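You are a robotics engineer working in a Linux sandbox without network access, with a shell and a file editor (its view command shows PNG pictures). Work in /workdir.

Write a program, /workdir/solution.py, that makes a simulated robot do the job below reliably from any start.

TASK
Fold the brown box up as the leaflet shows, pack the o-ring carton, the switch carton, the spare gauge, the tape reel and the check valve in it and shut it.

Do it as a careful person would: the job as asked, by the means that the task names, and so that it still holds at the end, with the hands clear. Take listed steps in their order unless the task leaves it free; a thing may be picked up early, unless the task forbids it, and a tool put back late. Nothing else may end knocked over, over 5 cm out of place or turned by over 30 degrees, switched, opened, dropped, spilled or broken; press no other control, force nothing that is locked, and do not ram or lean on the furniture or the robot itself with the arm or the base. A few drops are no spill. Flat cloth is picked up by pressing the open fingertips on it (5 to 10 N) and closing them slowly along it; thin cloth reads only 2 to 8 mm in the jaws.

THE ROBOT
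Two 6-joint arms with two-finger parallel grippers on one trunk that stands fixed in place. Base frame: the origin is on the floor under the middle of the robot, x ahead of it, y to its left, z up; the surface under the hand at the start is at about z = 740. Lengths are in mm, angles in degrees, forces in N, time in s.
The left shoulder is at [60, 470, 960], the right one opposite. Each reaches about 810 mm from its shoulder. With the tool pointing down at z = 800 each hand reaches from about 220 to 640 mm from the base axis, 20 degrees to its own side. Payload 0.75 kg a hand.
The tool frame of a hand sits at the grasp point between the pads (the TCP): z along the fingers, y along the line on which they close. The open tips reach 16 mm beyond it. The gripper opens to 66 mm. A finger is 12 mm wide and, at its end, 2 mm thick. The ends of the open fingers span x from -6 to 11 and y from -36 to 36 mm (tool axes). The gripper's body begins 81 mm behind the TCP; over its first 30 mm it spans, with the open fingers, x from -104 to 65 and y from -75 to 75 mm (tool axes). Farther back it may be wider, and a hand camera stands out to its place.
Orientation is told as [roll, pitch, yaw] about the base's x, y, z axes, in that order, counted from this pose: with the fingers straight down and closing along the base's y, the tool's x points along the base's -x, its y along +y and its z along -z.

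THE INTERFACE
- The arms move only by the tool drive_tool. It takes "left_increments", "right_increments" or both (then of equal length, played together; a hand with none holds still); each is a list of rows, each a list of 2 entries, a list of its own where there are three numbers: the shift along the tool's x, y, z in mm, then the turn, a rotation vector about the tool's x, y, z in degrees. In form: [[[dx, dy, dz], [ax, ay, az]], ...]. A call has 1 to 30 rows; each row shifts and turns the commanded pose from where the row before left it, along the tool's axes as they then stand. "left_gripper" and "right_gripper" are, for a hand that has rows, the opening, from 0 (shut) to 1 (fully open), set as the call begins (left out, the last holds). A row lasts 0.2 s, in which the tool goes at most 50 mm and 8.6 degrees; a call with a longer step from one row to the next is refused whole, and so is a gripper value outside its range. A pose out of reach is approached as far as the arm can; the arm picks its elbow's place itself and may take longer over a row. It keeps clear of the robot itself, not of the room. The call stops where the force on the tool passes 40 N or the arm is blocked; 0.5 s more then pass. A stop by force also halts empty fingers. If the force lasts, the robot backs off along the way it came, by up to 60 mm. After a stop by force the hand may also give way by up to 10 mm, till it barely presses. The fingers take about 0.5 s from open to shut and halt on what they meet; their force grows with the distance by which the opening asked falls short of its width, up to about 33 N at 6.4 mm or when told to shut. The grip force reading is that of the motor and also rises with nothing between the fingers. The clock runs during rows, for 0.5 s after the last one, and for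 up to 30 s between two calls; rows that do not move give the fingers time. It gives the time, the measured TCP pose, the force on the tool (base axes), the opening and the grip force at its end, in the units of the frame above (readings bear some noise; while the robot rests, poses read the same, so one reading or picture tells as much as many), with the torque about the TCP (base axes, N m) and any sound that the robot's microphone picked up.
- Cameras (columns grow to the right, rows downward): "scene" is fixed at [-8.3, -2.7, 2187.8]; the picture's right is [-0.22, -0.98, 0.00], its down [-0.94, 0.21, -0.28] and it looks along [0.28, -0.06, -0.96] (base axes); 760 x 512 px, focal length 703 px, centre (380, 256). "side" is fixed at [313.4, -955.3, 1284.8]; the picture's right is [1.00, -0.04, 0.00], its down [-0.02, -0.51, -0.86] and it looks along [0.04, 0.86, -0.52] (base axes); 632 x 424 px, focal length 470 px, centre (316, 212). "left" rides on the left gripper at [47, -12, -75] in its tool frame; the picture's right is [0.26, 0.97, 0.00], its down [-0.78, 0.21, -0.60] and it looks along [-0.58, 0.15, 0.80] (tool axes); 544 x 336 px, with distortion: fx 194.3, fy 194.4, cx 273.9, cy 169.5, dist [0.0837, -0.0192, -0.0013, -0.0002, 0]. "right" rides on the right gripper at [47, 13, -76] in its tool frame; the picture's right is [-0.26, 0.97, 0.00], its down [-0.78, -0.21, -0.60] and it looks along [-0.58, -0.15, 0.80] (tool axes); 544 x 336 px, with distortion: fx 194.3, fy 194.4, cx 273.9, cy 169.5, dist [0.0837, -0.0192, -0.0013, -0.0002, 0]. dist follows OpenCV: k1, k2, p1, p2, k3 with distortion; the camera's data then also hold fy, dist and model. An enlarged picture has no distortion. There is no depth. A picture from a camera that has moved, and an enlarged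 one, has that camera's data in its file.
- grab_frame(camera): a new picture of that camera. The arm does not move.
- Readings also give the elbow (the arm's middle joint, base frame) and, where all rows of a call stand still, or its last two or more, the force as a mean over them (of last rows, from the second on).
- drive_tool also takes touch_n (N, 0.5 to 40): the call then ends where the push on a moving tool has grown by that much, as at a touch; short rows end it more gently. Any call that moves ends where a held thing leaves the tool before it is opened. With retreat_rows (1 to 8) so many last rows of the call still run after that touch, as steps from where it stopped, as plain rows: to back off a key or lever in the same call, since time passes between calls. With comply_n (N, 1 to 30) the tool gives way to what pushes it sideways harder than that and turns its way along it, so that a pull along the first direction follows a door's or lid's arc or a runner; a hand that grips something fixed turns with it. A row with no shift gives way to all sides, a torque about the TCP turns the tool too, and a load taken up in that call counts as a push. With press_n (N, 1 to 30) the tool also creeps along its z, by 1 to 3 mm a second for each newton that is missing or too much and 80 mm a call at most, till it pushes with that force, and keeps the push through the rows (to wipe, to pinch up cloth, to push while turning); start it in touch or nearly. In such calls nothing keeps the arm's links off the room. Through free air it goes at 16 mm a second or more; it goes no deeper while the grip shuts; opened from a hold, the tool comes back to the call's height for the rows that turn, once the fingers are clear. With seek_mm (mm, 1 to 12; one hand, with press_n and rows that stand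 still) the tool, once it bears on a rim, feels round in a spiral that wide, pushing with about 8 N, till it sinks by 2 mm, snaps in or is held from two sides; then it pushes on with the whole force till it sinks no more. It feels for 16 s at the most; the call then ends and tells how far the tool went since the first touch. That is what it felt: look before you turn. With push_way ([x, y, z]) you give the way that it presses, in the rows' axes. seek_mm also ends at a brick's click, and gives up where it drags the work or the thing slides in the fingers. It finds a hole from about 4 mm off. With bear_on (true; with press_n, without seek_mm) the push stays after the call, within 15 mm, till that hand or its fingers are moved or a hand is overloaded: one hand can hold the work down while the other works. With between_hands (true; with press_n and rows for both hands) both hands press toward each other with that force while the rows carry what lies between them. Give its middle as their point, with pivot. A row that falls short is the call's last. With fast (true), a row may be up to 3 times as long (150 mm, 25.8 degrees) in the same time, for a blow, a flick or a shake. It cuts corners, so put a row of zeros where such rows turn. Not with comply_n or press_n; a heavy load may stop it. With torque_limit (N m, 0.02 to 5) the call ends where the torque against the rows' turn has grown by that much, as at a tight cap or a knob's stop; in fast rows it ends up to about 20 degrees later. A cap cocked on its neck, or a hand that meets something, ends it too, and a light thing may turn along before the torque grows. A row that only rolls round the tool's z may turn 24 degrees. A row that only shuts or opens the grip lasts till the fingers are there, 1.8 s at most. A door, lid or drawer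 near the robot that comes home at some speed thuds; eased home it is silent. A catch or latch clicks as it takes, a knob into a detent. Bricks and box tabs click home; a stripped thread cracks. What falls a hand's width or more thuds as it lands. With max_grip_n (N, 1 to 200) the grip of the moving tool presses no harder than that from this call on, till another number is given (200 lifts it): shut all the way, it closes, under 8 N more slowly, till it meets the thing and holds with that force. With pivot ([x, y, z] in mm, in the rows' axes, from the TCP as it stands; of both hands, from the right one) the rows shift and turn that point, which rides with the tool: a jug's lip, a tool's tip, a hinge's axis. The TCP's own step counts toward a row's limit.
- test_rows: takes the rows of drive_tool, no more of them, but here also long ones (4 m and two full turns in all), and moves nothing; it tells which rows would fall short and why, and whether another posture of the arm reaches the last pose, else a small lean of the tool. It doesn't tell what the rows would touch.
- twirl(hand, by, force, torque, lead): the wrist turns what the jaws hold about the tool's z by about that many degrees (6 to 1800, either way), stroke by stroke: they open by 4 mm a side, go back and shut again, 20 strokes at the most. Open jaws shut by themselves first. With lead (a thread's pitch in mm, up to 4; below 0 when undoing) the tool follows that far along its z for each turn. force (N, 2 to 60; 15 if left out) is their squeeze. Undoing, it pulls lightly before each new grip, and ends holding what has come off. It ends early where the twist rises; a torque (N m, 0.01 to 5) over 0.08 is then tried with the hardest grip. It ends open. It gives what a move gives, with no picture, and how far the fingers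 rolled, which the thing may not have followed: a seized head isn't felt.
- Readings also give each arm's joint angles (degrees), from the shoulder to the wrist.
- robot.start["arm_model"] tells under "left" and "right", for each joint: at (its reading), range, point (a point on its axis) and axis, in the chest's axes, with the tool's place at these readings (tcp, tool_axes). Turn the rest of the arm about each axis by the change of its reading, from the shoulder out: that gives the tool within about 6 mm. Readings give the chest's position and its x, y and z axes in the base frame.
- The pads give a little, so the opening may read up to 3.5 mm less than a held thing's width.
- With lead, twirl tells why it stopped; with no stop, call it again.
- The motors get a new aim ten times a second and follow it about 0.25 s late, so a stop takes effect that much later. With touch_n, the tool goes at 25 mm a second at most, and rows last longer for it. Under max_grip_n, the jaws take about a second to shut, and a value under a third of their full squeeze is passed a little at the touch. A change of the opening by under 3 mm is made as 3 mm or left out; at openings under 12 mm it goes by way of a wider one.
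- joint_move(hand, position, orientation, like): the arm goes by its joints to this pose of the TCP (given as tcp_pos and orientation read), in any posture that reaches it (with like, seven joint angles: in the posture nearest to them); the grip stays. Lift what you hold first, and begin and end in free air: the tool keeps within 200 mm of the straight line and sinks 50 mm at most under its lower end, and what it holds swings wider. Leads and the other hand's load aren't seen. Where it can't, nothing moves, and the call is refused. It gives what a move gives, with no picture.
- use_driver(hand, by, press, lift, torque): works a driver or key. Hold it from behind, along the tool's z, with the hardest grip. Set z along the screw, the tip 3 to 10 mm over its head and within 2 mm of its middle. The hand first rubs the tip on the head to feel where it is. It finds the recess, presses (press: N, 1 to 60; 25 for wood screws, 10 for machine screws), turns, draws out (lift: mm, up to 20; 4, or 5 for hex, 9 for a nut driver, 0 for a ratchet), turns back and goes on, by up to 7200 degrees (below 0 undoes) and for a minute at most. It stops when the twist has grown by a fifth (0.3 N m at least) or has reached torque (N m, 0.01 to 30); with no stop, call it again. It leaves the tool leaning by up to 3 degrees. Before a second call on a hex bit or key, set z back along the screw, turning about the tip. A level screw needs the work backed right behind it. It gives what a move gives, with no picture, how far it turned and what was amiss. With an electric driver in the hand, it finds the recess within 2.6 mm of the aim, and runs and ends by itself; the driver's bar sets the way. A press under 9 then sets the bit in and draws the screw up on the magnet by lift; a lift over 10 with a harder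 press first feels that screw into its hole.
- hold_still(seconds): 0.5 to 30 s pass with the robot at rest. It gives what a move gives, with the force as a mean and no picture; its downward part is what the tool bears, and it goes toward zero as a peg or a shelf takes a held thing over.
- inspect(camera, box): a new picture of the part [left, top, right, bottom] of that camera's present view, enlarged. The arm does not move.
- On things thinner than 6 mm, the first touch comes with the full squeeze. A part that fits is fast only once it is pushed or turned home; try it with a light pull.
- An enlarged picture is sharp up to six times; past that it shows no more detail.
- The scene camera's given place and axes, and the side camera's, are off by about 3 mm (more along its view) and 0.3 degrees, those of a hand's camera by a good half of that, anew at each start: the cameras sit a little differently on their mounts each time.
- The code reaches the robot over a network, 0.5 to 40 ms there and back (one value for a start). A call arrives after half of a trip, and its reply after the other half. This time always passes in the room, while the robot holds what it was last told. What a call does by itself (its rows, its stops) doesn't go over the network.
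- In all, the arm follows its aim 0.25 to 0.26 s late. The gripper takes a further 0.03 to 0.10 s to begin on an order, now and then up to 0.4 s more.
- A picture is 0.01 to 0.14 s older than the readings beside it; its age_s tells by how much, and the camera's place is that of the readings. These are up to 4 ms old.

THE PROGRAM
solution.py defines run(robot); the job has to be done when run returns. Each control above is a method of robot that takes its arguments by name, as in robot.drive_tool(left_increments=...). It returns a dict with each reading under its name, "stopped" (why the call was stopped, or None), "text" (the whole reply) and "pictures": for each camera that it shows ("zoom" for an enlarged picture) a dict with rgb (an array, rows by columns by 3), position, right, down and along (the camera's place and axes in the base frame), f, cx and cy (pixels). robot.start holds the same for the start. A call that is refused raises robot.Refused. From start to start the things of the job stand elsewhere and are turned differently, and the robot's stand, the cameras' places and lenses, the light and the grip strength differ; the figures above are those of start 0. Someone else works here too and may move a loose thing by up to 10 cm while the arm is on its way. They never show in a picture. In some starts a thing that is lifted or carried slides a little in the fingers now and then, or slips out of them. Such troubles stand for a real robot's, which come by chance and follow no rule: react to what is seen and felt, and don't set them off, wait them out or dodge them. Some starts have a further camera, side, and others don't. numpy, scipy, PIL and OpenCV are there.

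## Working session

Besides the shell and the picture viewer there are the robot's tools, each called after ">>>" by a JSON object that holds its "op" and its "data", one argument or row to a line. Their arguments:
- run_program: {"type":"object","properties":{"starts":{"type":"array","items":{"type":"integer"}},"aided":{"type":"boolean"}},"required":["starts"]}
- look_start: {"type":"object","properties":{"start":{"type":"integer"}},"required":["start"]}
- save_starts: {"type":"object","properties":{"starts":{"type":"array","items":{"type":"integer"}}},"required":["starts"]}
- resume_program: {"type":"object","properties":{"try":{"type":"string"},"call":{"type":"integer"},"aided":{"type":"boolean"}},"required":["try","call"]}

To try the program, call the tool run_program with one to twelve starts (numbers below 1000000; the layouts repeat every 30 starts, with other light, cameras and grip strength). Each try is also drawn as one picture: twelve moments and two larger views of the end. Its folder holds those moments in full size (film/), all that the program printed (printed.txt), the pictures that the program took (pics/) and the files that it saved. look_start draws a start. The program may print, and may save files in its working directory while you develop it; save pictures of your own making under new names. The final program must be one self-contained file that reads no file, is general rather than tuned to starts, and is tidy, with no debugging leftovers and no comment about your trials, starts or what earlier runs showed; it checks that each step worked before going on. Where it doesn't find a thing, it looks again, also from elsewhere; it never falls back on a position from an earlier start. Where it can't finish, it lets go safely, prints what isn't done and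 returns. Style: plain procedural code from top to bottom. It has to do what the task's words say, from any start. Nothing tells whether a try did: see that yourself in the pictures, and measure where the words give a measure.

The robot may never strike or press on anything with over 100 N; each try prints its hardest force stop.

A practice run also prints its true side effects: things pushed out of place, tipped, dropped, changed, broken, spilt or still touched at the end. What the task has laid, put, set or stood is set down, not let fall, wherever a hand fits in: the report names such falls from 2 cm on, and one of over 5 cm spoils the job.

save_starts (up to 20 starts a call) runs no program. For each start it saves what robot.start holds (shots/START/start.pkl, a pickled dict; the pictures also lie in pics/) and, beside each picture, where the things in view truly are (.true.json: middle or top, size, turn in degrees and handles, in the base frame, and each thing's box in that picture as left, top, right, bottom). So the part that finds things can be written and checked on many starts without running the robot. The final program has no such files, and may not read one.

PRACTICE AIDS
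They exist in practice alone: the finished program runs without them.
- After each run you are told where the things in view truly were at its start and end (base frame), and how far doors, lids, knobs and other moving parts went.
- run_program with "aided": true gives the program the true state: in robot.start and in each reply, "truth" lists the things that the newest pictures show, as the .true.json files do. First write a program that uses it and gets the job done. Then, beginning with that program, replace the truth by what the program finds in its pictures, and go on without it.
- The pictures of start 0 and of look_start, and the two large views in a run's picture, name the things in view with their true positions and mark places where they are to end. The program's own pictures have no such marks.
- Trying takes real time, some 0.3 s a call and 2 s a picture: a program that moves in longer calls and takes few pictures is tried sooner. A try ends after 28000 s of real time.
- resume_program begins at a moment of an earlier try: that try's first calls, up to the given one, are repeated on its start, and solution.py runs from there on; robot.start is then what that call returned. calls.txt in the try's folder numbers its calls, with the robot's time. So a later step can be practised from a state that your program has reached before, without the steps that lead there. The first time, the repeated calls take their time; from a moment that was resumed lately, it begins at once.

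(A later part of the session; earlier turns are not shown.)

>>> {"op": "run_program", "data": {
  "starts": [0,2,5,6,7,8,10,12,14,15,16,17],
  "aided": true
}}

```text
start 0: the program ran to its end; ended at 2452 s after 1091 calls; force stops 0; side effects: none; picture: runs/063_start0/film.png
truly, at the start (base frame, mm): brown box middle [333.0, 23.0, 741.0], turned -176.0 degrees; o-ring carton middle [360.0, 293.0, 750.0], turned -36.0 degrees; brown box inside top [334.0, 21.0, 743.0], turned -176.0 degrees; switch carton middle [650.0, -234.0, 750.0], turned 8.0 degrees; spare gauge middle [391.0, -499.0, 751.0], turned -63.0 degrees; tape reel middle [291.0, 381.0, 748.0], turned -154.0 degrees; check valve middle [244.0, -366.0, 750.0], turned -82.0 degrees; brown box lid middle [349.0, -198.0, 741.0], turned to 0.0 degrees (shut 90.0, open 0.0); brown box back wall middle [342.0, -90.0, 741.0], turned to -0.0 degrees (shut 90.0, open 0.0); brown box right lid wing middle [232.0, -210.0, 741.0], turned to 0.0 degrees (shut 90.0, open 0.0); brown box right back ear middle [214.0, -98.0, 741.0], turned to 0.0 degrees (shut 90.0, open 0.0); brown box right side middle [206.0, 14.0, 741.0], turned to 0.0 degrees (shut 90.0, open 0.0); brown box front wall middle [325.0, 136.0, 741.0], turned to -0.0 degrees (shut 90.0, open 0.0); brown box right front ear middle [198.0, 126.0, 741.0], turned to -0.0 degrees (shut 90.0, open 0.0); brown box wall top middle [323.0, 166.0, 741.0], turned to -0.0 degrees (shut 90.0, open 0.0); brown box lid flap middle [357.0, -301.0, 741.0], turned to 0.0 degrees (shut 90.0, open 0.0)
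truly, at the end (base frame, mm): brown box middle [367.0, 28.0, 741.0], turned 180.0 degrees; o-ring carton middle [330.0, 59.0, 753.0], turned 90.0 degrees; brown box inside top [367.0, 26.0, 743.0], turned 180.0 degrees; switch carton middle [361.0, -15.0, 753.0], turned 90.0 degrees; spare gauge middle [415.0, -18.0, 754.0], turned -16.0 degrees; tape reel middle [405.0, 66.0, 751.0], turned 130.0 degrees; check valve middle [316.0, -8.0, 753.0], turned -89.0 degrees
truly, parts that move: brown box lid turns from 90 (shut) to 0 (open) degrees: 0 at the start, -0.9 to 86.3 on the way, 50.8 at the end; brown box back wall turns from 90 (shut) to 0 (open) degrees: -0 at the start, -1.1 to 90.6 on the way, 51.3 at the end; brown box right lid wing turns from 90 (shut) to 0 (open) degrees: 0 at the start, 0 to 172 on the way, 91 at the end; brown box right back ear turns from 90 (shut) to 0 (open) degrees: 0 at the start, -78.1 to 172 on the way, 89 at the end; brown box right side turns from 90 (shut) to 0 (open) degrees: 0 at the start, 0 to 161.1 on the way, 89.3 at the end; brown box front wall turns from 90 (shut) to 0 (open) degrees: -0 at the start, -0.2 to 90.7 on the way, 89.5 at the end; brown box right front ear turns from 90 (shut) to 0 (open) degrees: -0 at the start, -78.2 to 172 on the way, 89.6 at the end; brown box wall top turns from 90 (shut) to 0 (open) degrees: -0 at the start, -0 to 97.3 on the way, 90.1 at the end
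FAILED shutting the lid the lid does not stay shut

start 2: the program ran to its end; ended at 1781 s after 804 calls; force stops 0; side effects: none; picture: runs/063_start2/film.png
truly, at the start (base frame, mm): brown box middle [423.0, 66.0, 741.0], turned 145.0 degrees; o-ring carton middle [528.0, 314.0, 750.0], turned 22.0 degrees; brown box inside top [422.0, 65.0, 743.0], turned 145.0 degrees; switch carton middle [309.0, -334.0, 750.0], turned -34.0 degrees; spare gauge middle [353.0, -452.0, 751.0], turned -48.0 degrees; tape reel middle [339.0, 315.0, 748.0], turned -119.0 degrees; check valve middle [398.0, -341.0, 750.0], turned 8.0 degrees; brown box right side middle [318.0, 139.0, 741.0], turned to 0.0 degrees (shut 90.0, open 0.0); brown box front wall middle [488.0, 159.0, 741.0], turned to -0.0 degrees (shut 90.0, open 0.0); brown box right front ear middle [383.0, 232.0, 741.0], turned to -0.0 degrees (shut 90.0, open 0.0); brown box left lid wing middle [391.0, -186.0, 741.0], turned to 0.0 degrees (shut 90.0, open 0.0); brown box wall top middle [505.0, 183.0, 741.0], turned to -0.0 degrees (shut 90.0, open 0.0); brown box inner wall middle [522.0, 207.0, 741.0], turned to -0.0 degrees (shut 90.0, open 0.0); brown box lid middle [297.0, -115.0, 741.0], turned to 0.0 degrees (shut 90.0, open 0.0); brown box lid flap middle [237.0, -200.0, 741.0], turned to 0.0 degrees (shut 90.0, open 0.0); brown box back wall middle [358.0, -27.0, 741.0], turned to -0.0 degrees (shut 90.0, open 0.0)
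truly, at the end (base frame, mm): brown box middle [439.0, 113.0, 742.0], turned 172.0 degrees; o-ring carton middle [464.0, 419.0, 750.0], turned -7.0 degrees; brown box inside top [439.0, 112.0, 743.0], turned 172.0 degrees; switch carton middle [547.0, -405.0, 750.0], turned 6.0 degrees; spare gauge middle [353.0, -452.0, 751.0], turned -48.0 degrees; tape reel middle [345.0, 420.0, 748.0], turned -129.0 degrees; check valve middle [456.0, -482.0, 750.0], turned -1.0 degrees; brown box right front ear middle [379.0, 206.0, 768.0], turned to 89.6 degrees (shut 90.0, open 0.0)
truly, parts that move: brown box right side turns from 90 (shut) to 0 (open) degrees: 0 at the start, 0 to 161.1 on the way, 90 at the end; brown box front wall turns from 90 (shut) to 0 (open) degrees: -0 at the start, -0.2 to 90.7 on the way, 89.5 at the end; brown box right front ear turns from 90 (shut) to 0 (open) degrees: -0 at the start, -78.2 to 172 on the way, 89.6 at the end; brown box left lid wing turns from 90 (shut) to 0 (open) degrees: 0 at the start, 0 to 2.1 on the way, 1.1 at the end; brown box wall top turns from 90 (shut) to 0 (open) degrees: -0 at the start, -0 to 97.4 on the way, 88.5 at the end; brown box inner wall turns from 90 (shut) to 0 (open) degrees: -0 at the start, -0 to 109.5 on the way, 90.7 at the end; brown box lid turns from 90 (shut) to 0 (open) degrees: 0 at the start, -0.1 to 0.2 on the way, 0 at the end; brown box lid flap turns from 90 (shut) to 0 (open) degrees: 0 at the start, 0 to 0.3 on the way, 0.3 at the end
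FAILED creasing the lid's wings and flap the wing- panel does not come off the table

start 5: the program ran to its end; ended at 1732 s after 773 calls; force stops 0; side effects: none; picture: runs/063_start5/film.png
truly, at the start (base frame, mm): brown box middle [423.0, -63.0, 741.0], turned -19.0 degrees; o-ring carton middle [353.0, 339.0, 750.0], turned 172.0 degrees; brown box inside top [424.0, -62.0, 743.0], turned -19.0 degrees; switch carton middle [357.0, -520.0, 750.0], turned 43.0 degrees; spare gauge middle [403.0, -343.0, 751.0], turned 48.0 degrees; tape reel middle [445.0, 494.0, 748.0], turned -100.0 degrees; check valve middle [541.0, -499.0, 750.0], turned 151.0 degrees; brown box left side middle [302.0, -21.0, 741.0], turned to 0.0 degrees (shut 90.0, open 0.0); brown box left back ear middle [339.0, 85.0, 741.0], turned to 0.0 degrees (shut 90.0, open 0.0); brown box wall top middle [376.0, -198.0, 741.0], turned to -0.0 degrees (shut 90.0, open 0.0); brown box inner wall middle [366.0, -226.0, 741.0], turned to -0.0 degrees (shut 90.0, open 0.0); brown box front wall middle [386.0, -170.0, 741.0], turned to -0.0 degrees (shut 90.0, open 0.0); brown box left front ear middle [265.0, -127.0, 741.0], turned to -0.0 degrees (shut 90.0, open 0.0); brown box back wall middle [460.0, 44.0, 741.0], turned to -0.0 degrees (shut 90.0, open 0.0); brown box right front ear middle [507.0, -211.0, 741.0], turned to -0.0 degrees (shut 90.0, open 0.0); brown box left lid wing middle [386.0, 188.0, 741.0], turned to 0.0 degrees (shut 90.0, open 0.0)
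truly, at the end (base frame, mm): brown box middle [422.0, -140.0, 742.0], turned 7.0 degrees; o-ring carton middle [518.0, 413.0, 750.0], turned 174.0 degrees; brown box inside top [422.0, -138.0, 743.0], turned 7.0 degrees; switch carton middle [357.0, -520.0, 750.0], turned 43.0 degrees; spare gauge middle [430.0, -429.0, 751.0], turned 97.0 degrees; tape reel middle [445.0, 494.0, 748.0], turned -100.0 degrees; check valve middle [541.0, -499.0, 750.0], turned 151.0 degrees; brown box left front ear middle [360.0, -231.0, 768.0], turned to 89.6 degrees (shut 90.0, open 0.0); brown box wall top middle [432.0, -223.0, 794.0], turned to 94.5 degrees (shut 90.0, open 0.0)
truly, parts that move: brown box left side turns from 90 (shut) to 0 (open) degrees: 0 at the start, 0 to 160.8 on the way, 89.9 at the end; brown box left back ear turns from 90 (shut) to 0 (open) degrees: 0 at the start, -77.4 to 172 on the way, 94.2 at the end; brown box wall top turns from 90 (shut) to 0 (open) degrees: -0 at the start, -0 to 97.1 on the way, 94.5 at the end; brown box inner wall turns from 90 (shut) to 0 (open) degrees: -0 at the start, -0.1 to 109.8 on the way, 84.4 at the end; brown box front wall turns from 90 (shut) to 0 (open) degrees: -0 at the start, -0.2 to 90.7 on the way, 89.5 at the end; brown box left front ear turns from 90 (shut) to 0 (open) degrees: -0 at the start, -77.4 to 172 on the way, 89.6 at the end; brown box back wall turns from 90 (shut) to 0 (open) degrees: -0 at the start, -0.6 to 0.4 on the way, -0 at the end; brown box right front ear turns from 90 (shut) to 0 (open) degrees: -0 at the start, -73.8 to 172 on the way, 89.6 at the end
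FAILED creasing the lid's wings and flap the wing+ panel does not come off the table

start 6: the program ran to its end; ended at 1935 s after 861 calls; force stops 0; side effects: none; picture: runs/063_start6/film.png
truly, at the start (base frame, mm): brown box middle [478.0, 175.0, 741.0], turned 162.0 degrees; o-ring carton middle [478.0, 546.0, 750.0], turned 173.0 degrees; brown box inside top [478.0, 173.0, 743.0], turned 162.0 degrees; switch carton middle [387.0, -246.0, 750.0], turned 1.0 degrees; spare gauge middle [619.0, -233.0, 751.0], turned 85.0 degrees; tape reel middle [406.0, 445.0, 748.0], turned 146.0 degrees; check valve middle [468.0, -281.0, 750.0], turned -45.0 degrees; brown box lid middle [412.0, -36.0, 741.0], turned to 0.0 degrees (shut 90.0, open 0.0); brown box lid flap middle [380.0, -135.0, 741.0], turned to 0.0 degrees (shut 90.0, open 0.0); brown box right lid wing middle [298.0, -4.0, 741.0], turned to 0.0 degrees (shut 90.0, open 0.0); brown box back wall middle [444.0, 67.0, 741.0], turned to -0.0 degrees (shut 90.0, open 0.0); brown box right side middle [356.0, 214.0, 741.0], turned to 0.0 degrees (shut 90.0, open 0.0); brown box left lid wing middle [523.0, -75.0, 741.0], turned to 0.0 degrees (shut 90.0, open 0.0); brown box right back ear middle [322.0, 106.0, 741.0], turned to 0.0 degrees (shut 90.0, open 0.0); brown box right front ear middle [390.0, 321.0, 741.0], turned to -0.0 degrees (shut 90.0, open 0.0); brown box left back ear middle [566.0, 29.0, 741.0], turned to 0.0 degrees (shut 90.0, open 0.0)
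truly, at the end (base frame, mm): brown box middle [365.0, 40.0, 741.0], turned -178.0 degrees; o-ring carton middle [326.0, 75.0, 753.0], turned 93.0 degrees; brown box inside top [365.0, 38.0, 743.0], turned -178.0 degrees; switch carton middle [361.0, 1.0, 753.0], turned -87.0 degrees; spare gauge middle [415.0, -3.0, 754.0], turned 0.0 degrees; tape reel middle [400.0, 79.0, 751.0], turned -122.0 degrees; check valve middle [317.0, 3.0, 753.0], turned 92.0 degrees
truly, parts that move: brown box lid turns from 90 (shut) to 0 (open) degrees: 0 at the start, -0.7 to 94.6 on the way, 94.6 at the end; brown box lid flap turns from 90 (shut) to 0 (open) degrees: 0 at the start, 0 to 124.7 on the way, 85.2 at the end; brown box right lid wing turns from 90 (shut) to 0 (open) degrees: 0 at the start, 0 to 172 on the way, 96.9 at the end; brown box back wall turns from 90 (shut) to 0 (open) degrees: -0 at the start, -0.5 to 90.6 on the way, 87.8 at the end; brown box right side turns from 90 (shut) to 0 (open) degrees: 0 at the start, 0 to 161.6 on the way, 90 at the end; brown box left lid wing turns from 90 (shut) to 0 (open) degrees: 0 at the start, 0 to 172 on the way, 91.4 at the end; brown box right back ear turns from 90 (shut) to 0 (open) degrees: 0 at the start, -78.9 to 172 on the way, 89.5 at the end; brown box right front ear turns from 90 (shut) to 0 (open) degrees: -0 at the start, -78.8 to 172 on the way, 89.6 at the end
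END lid=95 flap=85 W+=97 back=88 S+=90 W-=91 BE+=90 FE+=90 BE-=90 inner=89 rim=90 front=90 FE-=90 S-=90

start 7: the program ran to its end; ended at 5034 s after 1966 calls; force stops 0; side effects: none; picture: runs/063_start7/film.png
truly, at the start (base frame, mm): brown box middle [440.0, -68.0, 741.0], turned -3.0 degrees; o-ring carton middle [449.0, 460.0, 750.0], turned -163.0 degrees; brown box inside top [440.0, -66.0, 743.0], turned -3.0 degrees; switch carton middle [427.0, -452.0, 750.0], turned -115.0 degrees; spare gauge middle [295.0, -337.0, 751.0], turned 46.0 degrees; tape reel middle [330.0, 330.0, 748.0], turned 68.0 degrees; check valve middle [662.0, -264.0, 750.0], turned 117.0 degrees; brown box inner wall middle [432.0, -240.0, 741.0], turned to -0.0 degrees (shut 90.0, open 0.0); brown box wall top middle [433.0, -211.0, 741.0], turned to -0.0 degrees (shut 90.0, open 0.0); brown box front wall middle [435.0, -181.0, 741.0], turned to -0.0 degrees (shut 90.0, open 0.0); brown box left front ear middle [307.0, -174.0, 741.0], turned to -0.0 degrees (shut 90.0, open 0.0); brown box left back ear middle [318.0, 51.0, 741.0], turned to 0.0 degrees (shut 90.0, open 0.0); brown box left lid wing middle [334.0, 163.0, 741.0], turned to 0.0 degrees (shut 90.0, open 0.0); brown box right front ear middle [563.0, -187.0, 741.0], turned to -0.0 degrees (shut 90.0, open 0.0); brown box left side middle [312.0, -61.0, 741.0], turned to 0.0 degrees (shut 90.0, open 0.0); brown box back wall middle [446.0, 45.0, 741.0], turned to -0.0 degrees (shut 90.0, open 0.0)
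truly, at the end (base frame, mm): brown box middle [572.0, -623.0, 742.0], turned -130.0 degrees; o-ring carton middle [449.0, 460.0, 750.0], turned -163.0 degrees; brown box inside top [573.0, -625.0, 743.0], turned -130.0 degrees; switch carton middle [543.0, 545.0, 750.0], turned -171.0 degrees; spare gauge middle [327.0, 426.0, 751.0], turned -102.0 degrees; tape reel middle [423.0, 563.0, 748.0], turned 82.0 degrees; check valve middle [582.0, 405.0, 750.0], turned 174.0 degrees; brown box inner wall middle [448.0, -518.0, 762.0], turned to 51.1 degrees (shut 90.0, open 0.0); brown box right front ear middle [463.0, -626.0, 768.0], turned to 93.1 degrees (shut 90.0, open 0.0); brown box wall top middle [463.0, -531.0, 742.0], turned to 1.4 degrees (shut 90.0, open 0.0); brown box front wall middle [486.0, -550.0, 742.0], turned to -0.1 degrees (shut 90.0, open 0.0); brown box right side middle [506.0, -701.0, 768.0], turned to 89.7 degrees (shut 90.0, open 0.0); brown box left front ear middle [558.0, -515.0, 770.0], turned to 93.6 degrees (shut 90.0, open 0.0); brown box left side middle [639.0, -545.0, 768.0], turned to 86.8 degrees (shut 90.0, open 0.0); brown box right back ear middle [587.0, -731.0, 768.0], turned to 93.4 degrees (shut 90.0, open 0.0); brown box left back ear middle [682.0, -620.0, 770.0], turned to 93.3 degrees (shut 90.0, open 0.0)
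truly, parts that move: brown box inner wall turns from 90 (shut) to 0 (open) degrees: -0 at the start, -0 to 98.2 on the way, 51.1 at the end; brown box wall top turns from 90 (shut) to 0 (open) degrees: -0 at the start, -3.4 to 11.4 on the way, 1.4 at the end; brown box front wall turns from 90 (shut) to 0 (open) degrees: -0 at the start, -1.5 to 4.2 on the way, -0.1 at the end; brown box left front ear turns from 90 (shut) to 0 (open) degrees: -0 at the start, -77.5 to 172 on the way, 93.6 at the end; brown box left back ear turns from 90 (shut) to 0 (open) degrees: 0 at the start, -76.9 to 172 on the way, 93.3 at the end; brown box left lid wing turns from 90 (shut) to 0 (open) degrees: 0 at the start, 0 to 0.9 on the way, 0.8 at the end; brown box right front ear turns from 90 (shut) to 0 (open) degrees: -0 at the start, -65.6 to 172 on the way, 93.1 at the end; brown box left side turns from 90 (shut) to 0 (open) degrees: 0 at the start, 0 to 160.9 on the way, 86.8 at the end
FAILED locking the front wall the tabs of the front wall are not home

start 8: the program ran to its end; ended at 1845 s after 823 calls; force stops 0; side effects: none; picture: runs/063_start8/film.png
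truly, at the start (base frame, mm): brown box middle [410.0, 28.0, 741.0], turned -167.0 degrees; o-ring carton middle [480.0, 500.0, 750.0], turned -36.0 degrees; brown box inside top [411.0, 27.0, 743.0], turned -167.0 degrees; switch carton middle [404.0, -388.0, 750.0], turned -22.0 degrees; spare gauge middle [311.0, -356.0, 751.0], turned -140.0 degrees; tape reel middle [558.0, 318.0, 748.0], turned -5.0 degrees; check valve middle [713.0, -228.0, 750.0], turned 176.0 degrees; brown box right lid wing middle [347.0, -217.0, 741.0], turned to 0.0 degrees (shut 90.0, open 0.0); brown box lid middle [460.0, -187.0, 741.0], turned to 0.0 degrees (shut 90.0, open 0.0); brown box front wall middle [385.0, 139.0, 741.0], turned to -0.0 degrees (shut 90.0, open 0.0); brown box right back ear middle [311.0, -110.0, 741.0], turned to 0.0 degrees (shut 90.0, open 0.0); brown box wall top middle [378.0, 168.0, 741.0], turned to -0.0 degrees (shut 90.0, open 0.0); brown box right front ear middle [260.0, 109.0, 741.0], turned to -0.0 degrees (shut 90.0, open 0.0); brown box inner wall middle [371.0, 196.0, 741.0], turned to -0.0 degrees (shut 90.0, open 0.0); brown box back wall middle [436.0, -82.0, 741.0], turned to -0.0 degrees (shut 90.0, open 0.0); brown box lid flap middle [484.0, -288.0, 741.0], turned to 0.0 degrees (shut 90.0, open 0.0)
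truly, at the end (base frame, mm): brown box middle [437.0, 110.0, 742.0], turned 173.0 degrees; o-ring carton middle [480.0, 500.0, 750.0], turned -36.0 degrees; brown box inside top [436.0, 108.0, 743.0], turned 173.0 degrees; switch carton middle [434.0, -440.0, 750.0], turned 4.0 degrees; spare gauge middle [534.0, -501.0, 751.0], turned 81.0 degrees; tape reel middle [556.0, 421.0, 748.0], turned -11.0 degrees; check valve middle [713.0, -228.0, 750.0], turned 176.0 degrees; brown box right front ear middle [375.0, 201.0, 768.0], turned to 89.6 degrees (shut 90.0, open 0.0)
truly, parts that move: brown box right lid wing turns from 90 (shut) to 0 (open) degrees: 0 at the start, 0 to 70.9 on the way, 32.9 at the end; brown box lid turns from 90 (shut) to 0 (open) degrees: 0 at the start, -0.1 to 0.5 on the way, 0 at the end; brown box front wall turns from 90 (shut) to 0 (open) degrees: -0 at the start, -0.2 to 90.9 on the way, 89.5 at the end; brown box right back ear turns from 90 (shut) to 0 (open) degrees: 0 at the start, -77.4 to 172 on the way, 93.9 at the end; brown box wall top turns from 90 (shut) to 0 (open) degrees: -0 at the start, -0 to 97.3 on the way, 90.2 at the end; brown box right front ear turns from 90 (shut) to 0 (open) degrees: -0 at the start, -78.5 to 172 on the way, 89.6 at the end; brown box inner wall turns from 90 (shut) to 0 (open) degrees: -0 at the start, -0.2 to 110 on the way, 89.1 at the end; brown box back wall turns from 90 (shut) to 0 (open) degrees: -0 at the start, -0.2 to 0.2 on the way, -0 at the end
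FAILED creasing the lid's wings and flap the wing- panel does not come off the table

start 10: the program ran to its end; ended at 2456 s after 1084 calls; force stops 0; side effects: none; picture: runs/063_start10/film.png
truly, at the start (base frame, mm): brown box middle [409.0, 97.0, 741.0], turned 158.0 degrees; o-ring carton middle [422.0, 409.0, 750.0], turned 166.0 degrees; brown box inside top [408.0, 96.0, 743.0], turned 158.0 degrees; switch carton middle [339.0, -378.0, 750.0], turned 143.0 degrees; spare gauge middle [522.0, -504.0, 751.0], turned 81.0 degrees; tape reel middle [548.0, 375.0, 748.0], turned 102.0 degrees; check valve middle [592.0, -276.0, 750.0], turned 27.0 degrees; brown box right side middle [290.0, 146.0, 741.0], turned to 0.0 degrees (shut 90.0, open 0.0); brown box right front ear middle [333.0, 250.0, 741.0], turned to -0.0 degrees (shut 90.0, open 0.0); brown box lid middle [325.0, -108.0, 741.0], turned to -0.0 degrees (shut 90.0, open 0.0); brown box lid flap middle [285.0, -203.0, 741.0], turned to 0.0 degrees (shut 90.0, open 0.0); brown box right back ear middle [247.0, 41.0, 741.0], turned to 0.0 degrees (shut 90.0, open 0.0); brown box front wall middle [452.0, 202.0, 741.0], turned to -0.0 degrees (shut 90.0, open 0.0); brown box left lid wing middle [432.0, -155.0, 741.0], turned to 0.0 degrees (shut 90.0, open 0.0); brown box back wall middle [366.0, -8.0, 741.0], turned to -0.0 degrees (shut 90.0, open 0.0); brown box wall top middle [463.0, 230.0, 741.0], turned to -0.0 degrees (shut 90.0, open 0.0)
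truly, at the end (base frame, mm): brown box middle [385.0, 63.0, 741.0], turned 180.0 degrees; o-ring carton middle [346.0, 94.0, 753.0], turned 89.0 degrees; brown box inside top [385.0, 61.0, 743.0], turned 180.0 degrees; switch carton middle [380.0, 20.0, 753.0], turned -91.0 degrees; spare gauge middle [431.0, 13.0, 754.0], turned -1.0 degrees; tape reel middle [424.0, 95.0, 751.0], turned -170.0 degrees; check valve middle [334.0, 26.0, 753.0], turned 89.0 degrees
truly, parts that move: brown box right side turns from 90 (shut) to 0 (open) degrees: 0 at the start, 0 to 161.2 on the way, 90.2 at the end; brown box right front ear turns from 90 (shut) to 0 (open) degrees: -0 at the start, -78.6 to 172 on the way, 89.6 at the end; brown box lid turns from 90 (shut) to 0 (open) degrees: -0 at the start, -2.8 to 65.2 on the way, 33.7 at the end; brown box lid flap turns from 90 (shut) to 0 (open) degrees: 0 at the start, 0 to 121.3 on the way, 49.4 at the end; brown box right back ear turns from 90 (shut) to 0 (open) degrees: 0 at the start, -76.7 to 172 on the way, 93.9 at the end; brown box front wall turns from 90 (shut) to 0 (open) degrees: -0 at the start, -0.2 to 90.7 on the way, 89.5 at the end; brown box left lid wing turns from 90 (shut) to 0 (open) degrees: 0 at the start, 0 to 172 on the way, 91.3 at the end; brown box back wall turns from 90 (shut) to 0 (open) degrees: -0 at the start, -0.2 to 90.6 on the way, 48.2 at the end
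FAILED shutting the lid the lid does not stay shut

start 12: the program ran to its end; ended at 1767 s after 786 calls; force stops 0; side effects: none; picture: runs/063_start12/film.png
truly, at the start (base frame, mm): brown box middle [495.0, 30.0, 741.0], turned 170.0 degrees; o-ring carton middle [350.0, 401.0, 750.0], turned 172.0 degrees; brown box inside top [495.0, 29.0, 743.0], turned 170.0 degrees; switch carton middle [598.0, -351.0, 750.0], turned -37.0 degrees; spare gauge middle [474.0, -434.0, 751.0], turned -38.0 degrees; tape reel middle [613.0, 315.0, 748.0], turned 31.0 degrees; check valve middle [344.0, -350.0, 750.0], turned -15.0 degrees; brown box right front ear middle [389.0, 164.0, 741.0], turned to -0.0 degrees (shut 90.0, open 0.0); brown box right side middle [369.0, 53.0, 741.0], turned to 0.0 degrees (shut 90.0, open 0.0); brown box front wall middle [515.0, 142.0, 741.0], turned to -0.0 degrees (shut 90.0, open 0.0); brown box wall top middle [520.0, 171.0, 741.0], turned to -0.0 degrees (shut 90.0, open 0.0); brown box right lid wing middle [340.0, -170.0, 741.0], turned to 0.0 degrees (shut 90.0, open 0.0); brown box inner wall middle [525.0, 200.0, 741.0], turned to -0.0 degrees (shut 90.0, open 0.0); brown box lid middle [456.0, -187.0, 741.0], turned to 0.0 degrees (shut 90.0, open 0.0); brown box lid flap middle [438.0, -289.0, 741.0], turned to 0.0 degrees (shut 90.0, open 0.0); brown box right back ear middle [349.0, -58.0, 741.0], turned to 0.0 degrees (shut 90.0, open 0.0)
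truly, at the end (base frame, mm): brown box middle [438.0, 108.0, 742.0], turned 173.0 degrees; o-ring carton middle [350.0, 401.0, 750.0], turned 172.0 degrees; brown box inside top [438.0, 106.0, 743.0], turned 173.0 degrees; switch carton middle [598.0, -351.0, 750.0], turned -37.0 degrees; spare gauge middle [474.0, -434.0, 751.0], turned -38.0 degrees; tape reel middle [613.0, 315.0, 748.0], turned 31.0 degrees; check valve middle [372.0, -441.0, 750.0], turned 6.0 degrees
truly, parts that move: brown box right front ear turns from 90 (shut) to 0 (open) degrees: -0 at the start, -78.8 to 172 on the way, 89.6 at the end; brown box right side turns from 90 (shut) to 0 (open) degrees: 0 at the start, 0 to 161.3 on the way, 89.9 at the end; brown box front wall turns from 90 (shut) to 0 (open) degrees: -0 at the start, -0.2 to 90.7 on the way, 89.5 at the end; brown box wall top turns from 90 (shut) to 0 (open) degrees: -0 at the start, -0.4 to 97.2 on the way, 88 at the end; brown box right lid wing turns from 90 (shut) to 0 (open) degrees: 0 at the start, 0 to 54.6 on the way, 23.7 at the end; brown box inner wall turns from 90 (shut) to 0 (open) degrees: -0 at the start, -0 to 109.8 on the way, 91.3 at the end; brown box lid turns from 90 (shut) to 0 (open) degrees: 0 at the start, -0.1 to 1.3 on the way, 0 at the end; brown box lid flap turns from 90 (shut) to 0 (open) degrees: 0 at the start, 0 to 0.4 on the way, 0.4 at the end
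FAILED creasing the lid's wings and flap the wing- panel does not come off the table

start 14: the program crashed; ended at 2181 s after 940 calls; force stops 0; side effects: none; picture: runs/063_start14/film.png
truly, at the start (base frame, mm): brown box middle [425.0, 56.0, 741.0], turned -167.0 degrees; o-ring carton middle [334.0, 381.0, 750.0], turned 83.0 degrees; brown box inside top [426.0, 54.0, 743.0], turned -167.0 degrees; switch carton middle [413.0, -352.0, 750.0], turned 163.0 degrees; spare gauge middle [401.0, -489.0, 751.0], turned 113.0 degrees; tape reel middle [522.0, 297.0, 748.0], turned -85.0 degrees; check valve middle [643.0, -396.0, 750.0], turned 115.0 degrees; brown box right lid wing middle [363.0, -190.0, 741.0], turned to 0.0 degrees (shut 90.0, open 0.0); brown box lid middle [476.0, -159.0, 741.0], turned to 0.0 degrees (shut 90.0, open 0.0); brown box right back ear middle [327.0, -83.0, 741.0], turned to 0.0 degrees (shut 90.0, open 0.0); brown box lid flap middle [500.0, -260.0, 741.0], turned to 0.0 degrees (shut 90.0, open 0.0); brown box right side middle [301.0, 26.0, 741.0], turned to 0.0 degrees (shut 90.0, open 0.0); brown box right front ear middle [275.0, 136.0, 741.0], turned to -0.0 degrees (shut 90.0, open 0.0); brown box front wall middle [399.0, 166.0, 741.0], turned to -0.0 degrees (shut 90.0, open 0.0); brown box wall top middle [392.0, 195.0, 741.0], turned to -0.0 degrees (shut 90.0, open 0.0); brown box back wall middle [452.0, -54.0, 741.0], turned to -0.0 degrees (shut 90.0, open 0.0)
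truly, at the end (base frame, mm): brown box middle [370.0, 58.0, 741.0], turned -177.0 degrees; o-ring carton middle [331.0, 93.0, 753.0], turned 93.0 degrees; brown box inside top [370.0, 56.0, 743.0], turned -177.0 degrees; switch carton middle [370.0, 18.0, 753.0], turned -88.0 degrees; spare gauge middle [419.0, 19.0, 754.0], turned -1.0 degrees; tape reel middle [403.0, 99.0, 751.0], turned 2.0 degrees; check valve middle [323.0, 21.0, 753.0], turned -87.0 degrees
truly, parts that move: brown box right lid wing turns from 90 (shut) to 0 (open) degrees: 0 at the start, 0 to 172 on the way, 92.4 at the end; brown box lid turns from 90 (shut) to 0 (open) degrees: 0 at the start, -2.8 to 68.4 on the way, 36.1 at the end; brown box right back ear turns from 90 (shut) to 0 (open) degrees: 0 at the start, -75.7 to 172 on the way, 94.2 at the end; brown box lid flap turns from 90 (shut) to 0 (open) degrees: 0 at the start, 0 to 122 on the way, 60.3 at the end; brown box right side turns from 90 (shut) to 0 (open) degrees: 0 at the start, 0 to 160.3 on the way, 90.2 at the end; brown box right front ear turns from 90 (shut) to 0 (open) degrees: -0 at the start, -75.7 to 172 on the way, 89.6 at the end; brown box front wall turns from 90 (shut) to 0 (open) degrees: -0 at the start, -0.2 to 90.7 on the way, 89.5 at the end; brown box wall top turns from 90 (shut) to 0 (open) degrees: -0 at the start, -0 to 98.2 on the way, 94.8 at the end
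FAILED shutting the lid the lid does not stay shut
Traceback (most recent call last):
  File "<string>", line 95, in play
  File "<string>", line 206, in shut
<run_path>.Trouble: the lid does not stay shut

During handling of the above exception, another exception occurred:

Traceback (most recent call last):
  File "solution.py", line 3, in run
    play(robot)
    ~~~~^^^^^^^
  File "<string>", line 97, in play
  File "<string>", line 34, in snap
  File "<string>", line 28, in zoom
  File "<string>", line 68, in f
Refused: 428 is not a number from 0 to 424

start 15: the program ran to its end; ended at 2101 s after 932 calls; force stops 0; side effects: none; picture: runs/063_start15/film.png
truly, at the start (base frame, mm): brown box middle [436.0, 50.0, 741.0], turned -164.0 degrees; o-ring carton middle [418.0, 339.0, 750.0], turned -26.0 degrees; brown box inside top [437.0, 48.0, 743.0], turned -164.0 degrees; switch carton middle [499.0, -368.0, 750.0], turned -102.0 degrees; spare gauge middle [678.0, -350.0, 751.0], turned 139.0 degrees; tape reel middle [594.0, 458.0, 748.0], turned 134.0 degrees; check valve middle [396.0, -369.0, 750.0], turned -95.0 degrees; brown box right front ear middle [282.0, 122.0, 741.0], turned to -0.0 degrees (shut 90.0, open 0.0); brown box front wall middle [405.0, 159.0, 741.0], turned to -0.0 degrees (shut 90.0, open 0.0); brown box right side middle [313.0, 14.0, 741.0], turned to 0.0 degrees (shut 90.0, open 0.0); brown box wall top middle [396.0, 187.0, 741.0], turned to -0.0 degrees (shut 90.0, open 0.0); brown box inner wall middle [388.0, 216.0, 741.0], turned to -0.0 degrees (shut 90.0, open 0.0); brown box right back ear middle [345.0, -94.0, 741.0], turned to 0.0 degrees (shut 90.0, open 0.0); brown box right lid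 wing middle [387.0, -199.0, 741.0], turned to 0.0 degrees (shut 90.0, open 0.0); brown box left front ear middle [528.0, 194.0, 741.0], turned to -0.0 degrees (shut 90.0, open 0.0); brown box back wall middle [468.0, -59.0, 741.0], turned to -0.0 degrees (shut 90.0, open 0.0)
truly, at the end (base frame, mm): brown box middle [371.0, 38.0, 741.0], turned -179.0 degrees; o-ring carton middle [332.0, 73.0, 753.0], turned 92.0 degrees; brown box inside top [371.0, 37.0, 743.0], turned -179.0 degrees; switch carton middle [365.0, 0.0, 753.0], turned 91.0 degrees; spare gauge middle [416.0, -8.0, 754.0], turned -16.0 degrees; tape reel middle [406.0, 77.0, 751.0], turned -134.0 degrees; check valve middle [320.0, -3.0, 753.0], turned -89.0 degrees
truly, parts that move: brown box right front ear turns from 90 (shut) to 0 (open) degrees: -0 at the start, -76.8 to 172 on the way, 89.6 at the end; brown box front wall turns from 90 (shut) to 0 (open) degrees: -0 at the start, -0.2 to 90.7 on the way, 89.5 at the end; brown box right side turns from 90 (shut) to 0 (open) degrees: 0 at the start, 0 to 160.7 on the way, 90.3 at the end; brown box wall top turns from 90 (shut) to 0 (open) degrees: -0 at the start, -0 to 98.3 on the way, 94.4 at the end; brown box inner wall turns from 90 (shut) to 0 (open) degrees: -0 at the start, -0.1 to 109.8 on the way, 84.8 at the end; brown box right back ear turns from 90 (shut) to 0 (open) degrees: 0 at the start, -76.8 to 172 on the way, 89.5 at the end; brown box right lid wing turns from 90 (shut) to 0 (open) degrees: 0 at the start, 0 to 172 on the way, 96.8 at the end; brown box left front ear turns from 90 (shut) to 0 (open) degrees: -0 at the start, -74.1 to 172 on the way, 89.6 at the end
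END FE+=90 front=90 S+=90 rim=94 inner=85 BE+=90 W+=97 FE-=90 back=88 S-=90 BE-=90 lid=95 flap=85 W-=90

start 16: the program ran to its end; ended at 7724 s after 2560 calls; force stops 8, the hardest at 49 N; side effects: none; picture: runs/063_start16/film.png
truly, at the start (base frame, mm): brown box middle [432.0, 35.0, 741.0], turned -172.0 degrees; o-ring carton middle [339.0, 341.0, 750.0], turned 13.0 degrees; brown box inside top [432.0, 33.0, 743.0], turned -172.0 degrees; switch carton middle [340.0, -332.0, 750.0], turned 62.0 degrees; spare gauge middle [685.0, -246.0, 751.0], turned -37.0 degrees; tape reel middle [454.0, 391.0, 748.0], turned -179.0 degrees; check valve middle [429.0, -425.0, 750.0], turned 33.0 degrees; brown box right front ear middle [289.0, 128.0, 741.0], turned to -0.0 degrees (shut 90.0, open 0.0); brown box front wall middle [415.0, 147.0, 741.0], turned to -0.0 degrees (shut 90.0, open 0.0); brown box wall top middle [411.0, 177.0, 741.0], turned to -0.0 degrees (shut 90.0, open 0.0); brown box inner wall middle [407.0, 206.0, 741.0], turned to -0.0 degrees (shut 90.0, open 0.0); brown box right side middle [305.0, 17.0, 741.0], turned to 0.0 degrees (shut 90.0, open 0.0); brown box lid flap middle [479.0, -286.0, 741.0], turned to 0.0 degrees (shut 90.0, open 0.0); brown box right lid wing middle [348.0, -204.0, 741.0], turned to 0.0 degrees (shut 90.0, open 0.0); brown box lid middle [464.0, -184.0, 741.0], turned to 0.0 degrees (shut 90.0, open 0.0); brown box left front ear middle [542.0, 165.0, 741.0], turned to -0.0 degrees (shut 90.0, open 0.0)
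truly, at the end (base frame, mm): brown box middle [595.0, 520.0, 752.0], turned -80.0 degrees; o-ring carton middle [447.0, 504.0, 750.0], turned 5.0 degrees; brown box inside top [596.0, 521.0, 753.0], turned -80.0 degrees; switch carton middle [430.0, -540.0, 750.0], turned -11.0 degrees; spare gauge middle [685.0, -246.0, 751.0], turned -37.0 degrees; tape reel middle [446.0, 389.0, 748.0], turned 180.0 degrees; check valve middle [429.0, -425.0, 750.0], turned 33.0 degrees; brown box lid middle [812.0, 557.0, 742.0], turned to 2.8 degrees (shut 90.0, open 0.0); brown box back wall middle [706.0, 539.0, 743.0], turned to 2.2 degrees (shut 90.0, open 0.0); brown box right back ear middle [689.0, 462.0, 772.0], turned to 94.0 degrees (shut 90.0, open 0.0); brown box left back ear middle [665.0, 606.0, 772.0], turned to 93.5 degrees (shut 90.0, open 0.0); brown box right lid wing middle [835.0, 442.0, 742.0], turned to 0.6 degrees (shut 90.0, open 0.0); brown box left lid wing middle [796.0, 674.0, 742.0], turned to 0.7 degrees (shut 90.0, open 0.0); brown box lid flap middle [914.0, 574.0, 742.0], turned to -0.1 degrees (shut 90.0, open 0.0); brown box right side middle [614.0, 420.0, 778.0], turned to 88.1 degrees (shut 90.0, open 0.0); brown box left side middle [580.0, 621.0, 778.0], turned to 88.8 degrees (shut 90.0, open 0.0)
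truly, parts that move: brown box right front ear turns from 90 (shut) to 0 (open) degrees: -0 at the start, -77 to 172 on the way, 94.1 at the end; brown box front wall turns from 90 (shut) to 0 (open) degrees: -0 at the start, -5.5 to 1 on the way, -0.7 at the end; brown box wall top turns from 90 (shut) to 0 (open) degrees: -0 at the start, -0.1 to 7.6 on the way, 1.2 at the end; brown box inner wall turns from 90 (shut) to 0 (open) degrees: -0 at the start, -0.1 to 40.8 on the way, 15.5 at the end; brown box right side turns from 90 (shut) to 0 (open) degrees: 0 at the start, 0 to 160.7 on the way, 88.1 at the end; brown box lid flap turns from 90 (shut) to 0 (open) degrees: 0 at the start, -0.1 to 1 on the way, -0.1 at the end; brown box right lid wing turns from 90 (shut) to 0 (open) degrees: 0 at the start, 0 to 0.7 on the way, 0.6 at the end; brown box lid turns from 90 (shut) to 0 (open) degrees: 0 at the start, -0.1 to 2.9 on the way, 2.8 at the end
FAILED locking the front wall row 1 steps farther than a row can; nothing moved

start 17: the program ran to its end; ended at 656 s after 315 calls; force stops 0; side effects: none; picture: runs/063_start17/film.png
truly, at the start (base frame, mm): brown box middle [480.0, 164.0, 741.0], turned 179.0 degrees; o-ring carton middle [484.0, 454.0, 750.0], turned -102.0 degrees; brown box inside top [480.0, 162.0, 743.0], turned 179.0 degrees; switch carton middle [330.0, -224.0, 750.0], turned 94.0 degrees; spare gauge middle [416.0, -424.0, 751.0], turned 128.0 degrees; tape reel middle [566.0, 473.0, 748.0], turned -101.0 degrees; check valve middle [666.0, -177.0, 750.0], turned -5.0 degrees; brown box right lid wing middle [356.0, -57.0, 741.0], turned to 0.0 degrees (shut 90.0, open 0.0); brown box right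 back ear middle [349.0, 55.0, 741.0], turned to 0.0 degrees (shut 90.0, open 0.0); brown box wall top middle [484.0, 307.0, 741.0], turned to -0.0 degrees (shut 90.0, open 0.0); brown box inner wall middle [484.0, 337.0, 741.0], turned to -0.0 degrees (shut 90.0, open 0.0); brown box right front ear middle [355.0, 280.0, 741.0], turned to -0.0 degrees (shut 90.0, open 0.0); brown box front wall middle [483.0, 277.0, 741.0], turned to -0.0 degrees (shut 90.0, open 0.0); brown box lid middle [474.0, -57.0, 741.0], turned to 0.0 degrees (shut 90.0, open 0.0); brown box right side middle [352.0, 167.0, 741.0], turned to 0.0 degrees (shut 90.0, open 0.0); brown box lid flap middle [471.0, -161.0, 741.0], turned to 0.0 degrees (shut 90.0, open 0.0)
truly, at the end (base frame, mm): brown box middle [415.0, 113.0, 741.0], turned 179.0 degrees; o-ring carton middle [484.0, 454.0, 750.0], turned -102.0 degrees; brown box inside top [415.0, 111.0, 743.0], turned 179.0 degrees; switch carton middle [515.0, -417.0, 750.0], turned 6.0 degrees; spare gauge middle [416.0, -424.0, 751.0], turned 128.0 degrees; tape reel middle [566.0, 473.0, 748.0], turned -101.0 degrees; check valve middle [666.0, -177.0, 750.0], turned -5.0 degrees; brown box inner wall middle [417.0, 286.0, 742.0], turned to 0.0 degrees (shut 90.0, open 0.0); brown box wall top middle [417.0, 256.0, 742.0], turned to 0.2 degrees (shut 90.0, open 0.0)
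truly, parts that move: brown box right lid wing turns from 90 (shut) to 0 (open) degrees: 0 at the start, 0 to 0.3 on the way, 0.3 at the end; brown box right back ear turns from 90 (shut) to 0 (open) degrees: 0 at the start, 0 to 0.1 on the way, 0.1 at the end; brown box wall top turns from 90 (shut) to 0 (open) degrees: -0 at the start, -0 to 0.2 on the way, 0.2 at the end; brown box inner wall turns from 90 (shut) to 0 (open) degrees: -0 at the start, -0 to -0 on the way, 0 at the end; brown box right front ear turns from 90 (shut) to 0 (open) degrees: -0 at the start, -0 to 0.1 on the way, 0.1 at the end; brown box front wall turns from 90 (shut) to 0 (open) degrees: -0 at the start, -0 to 0.2 on the way, 0 at the end; brown box lid turns from 90 (shut) to 0 (open) degrees: 0 at the start, -0.3 to 0.2 on the way, -0.1 at the end; brown box right side turns from 90 (shut) to 0 (open) degrees: 0 at the start, 0 to 0.5 on the way, 0.2 at the end
FAILED raising the sides the side+ panel does not come off the table
```

```bash
cd /workdir; ls; ls runs | tail -20; wc -l *.py
```

```text
box.py
boxpose.json
calres.pkl
core.py
dev.py
find.py
geo_fit.py
idfit.py
lib.py
lid.py
main.py
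mont.py
o1.txt
o2.txt
ops.py
ops_pinch_old.py
ops_sweep_old.py
pack.py
pics
plan.py
runs
see.py
shots
solution.py
start0
t1.py
t10.py
t11.py
t12.py
t13.py
t14.py
t15.py
t2.py
t3.py
t4.py
t5.py
t6.py
t7.py
t8.py
t9.py
tools.py
v
061_start18
061_start2
061_start3
061_start4
061_start5
061_start7
061_start9
062_start4
063_start0
063_start10
063_start12
063_start14
063_start15
063_start16
063_start17
063_start2
063_start5
063_start6
063_start7
063_start8
   231 box.py
   235 core.py
   112 dev.py
   164 find.py
    23 geo_fit.py
    33 idfit.py
   121 lib.py
   138 lid.py
   211 main.py
    15 mont.py
   442 ops.py
   282 ops_pinch_old.py
   279 ops_sweep_old.py
   121 pack.py
    91 plan.py
   251 see.py
     3 solution.py
    14 t1.py
    11 t10.py
    19 t11.py
     3 t12.py
     9 t13.py
    42 t14.py
     5 t15.py
    13 t2.py
    16 t3.py
    11 t4.py
    25 t5.py
    13 t6.py
    20 t7.py
     6 t8.py
    12 t9.py
     7 tools.py
  2978 total
```

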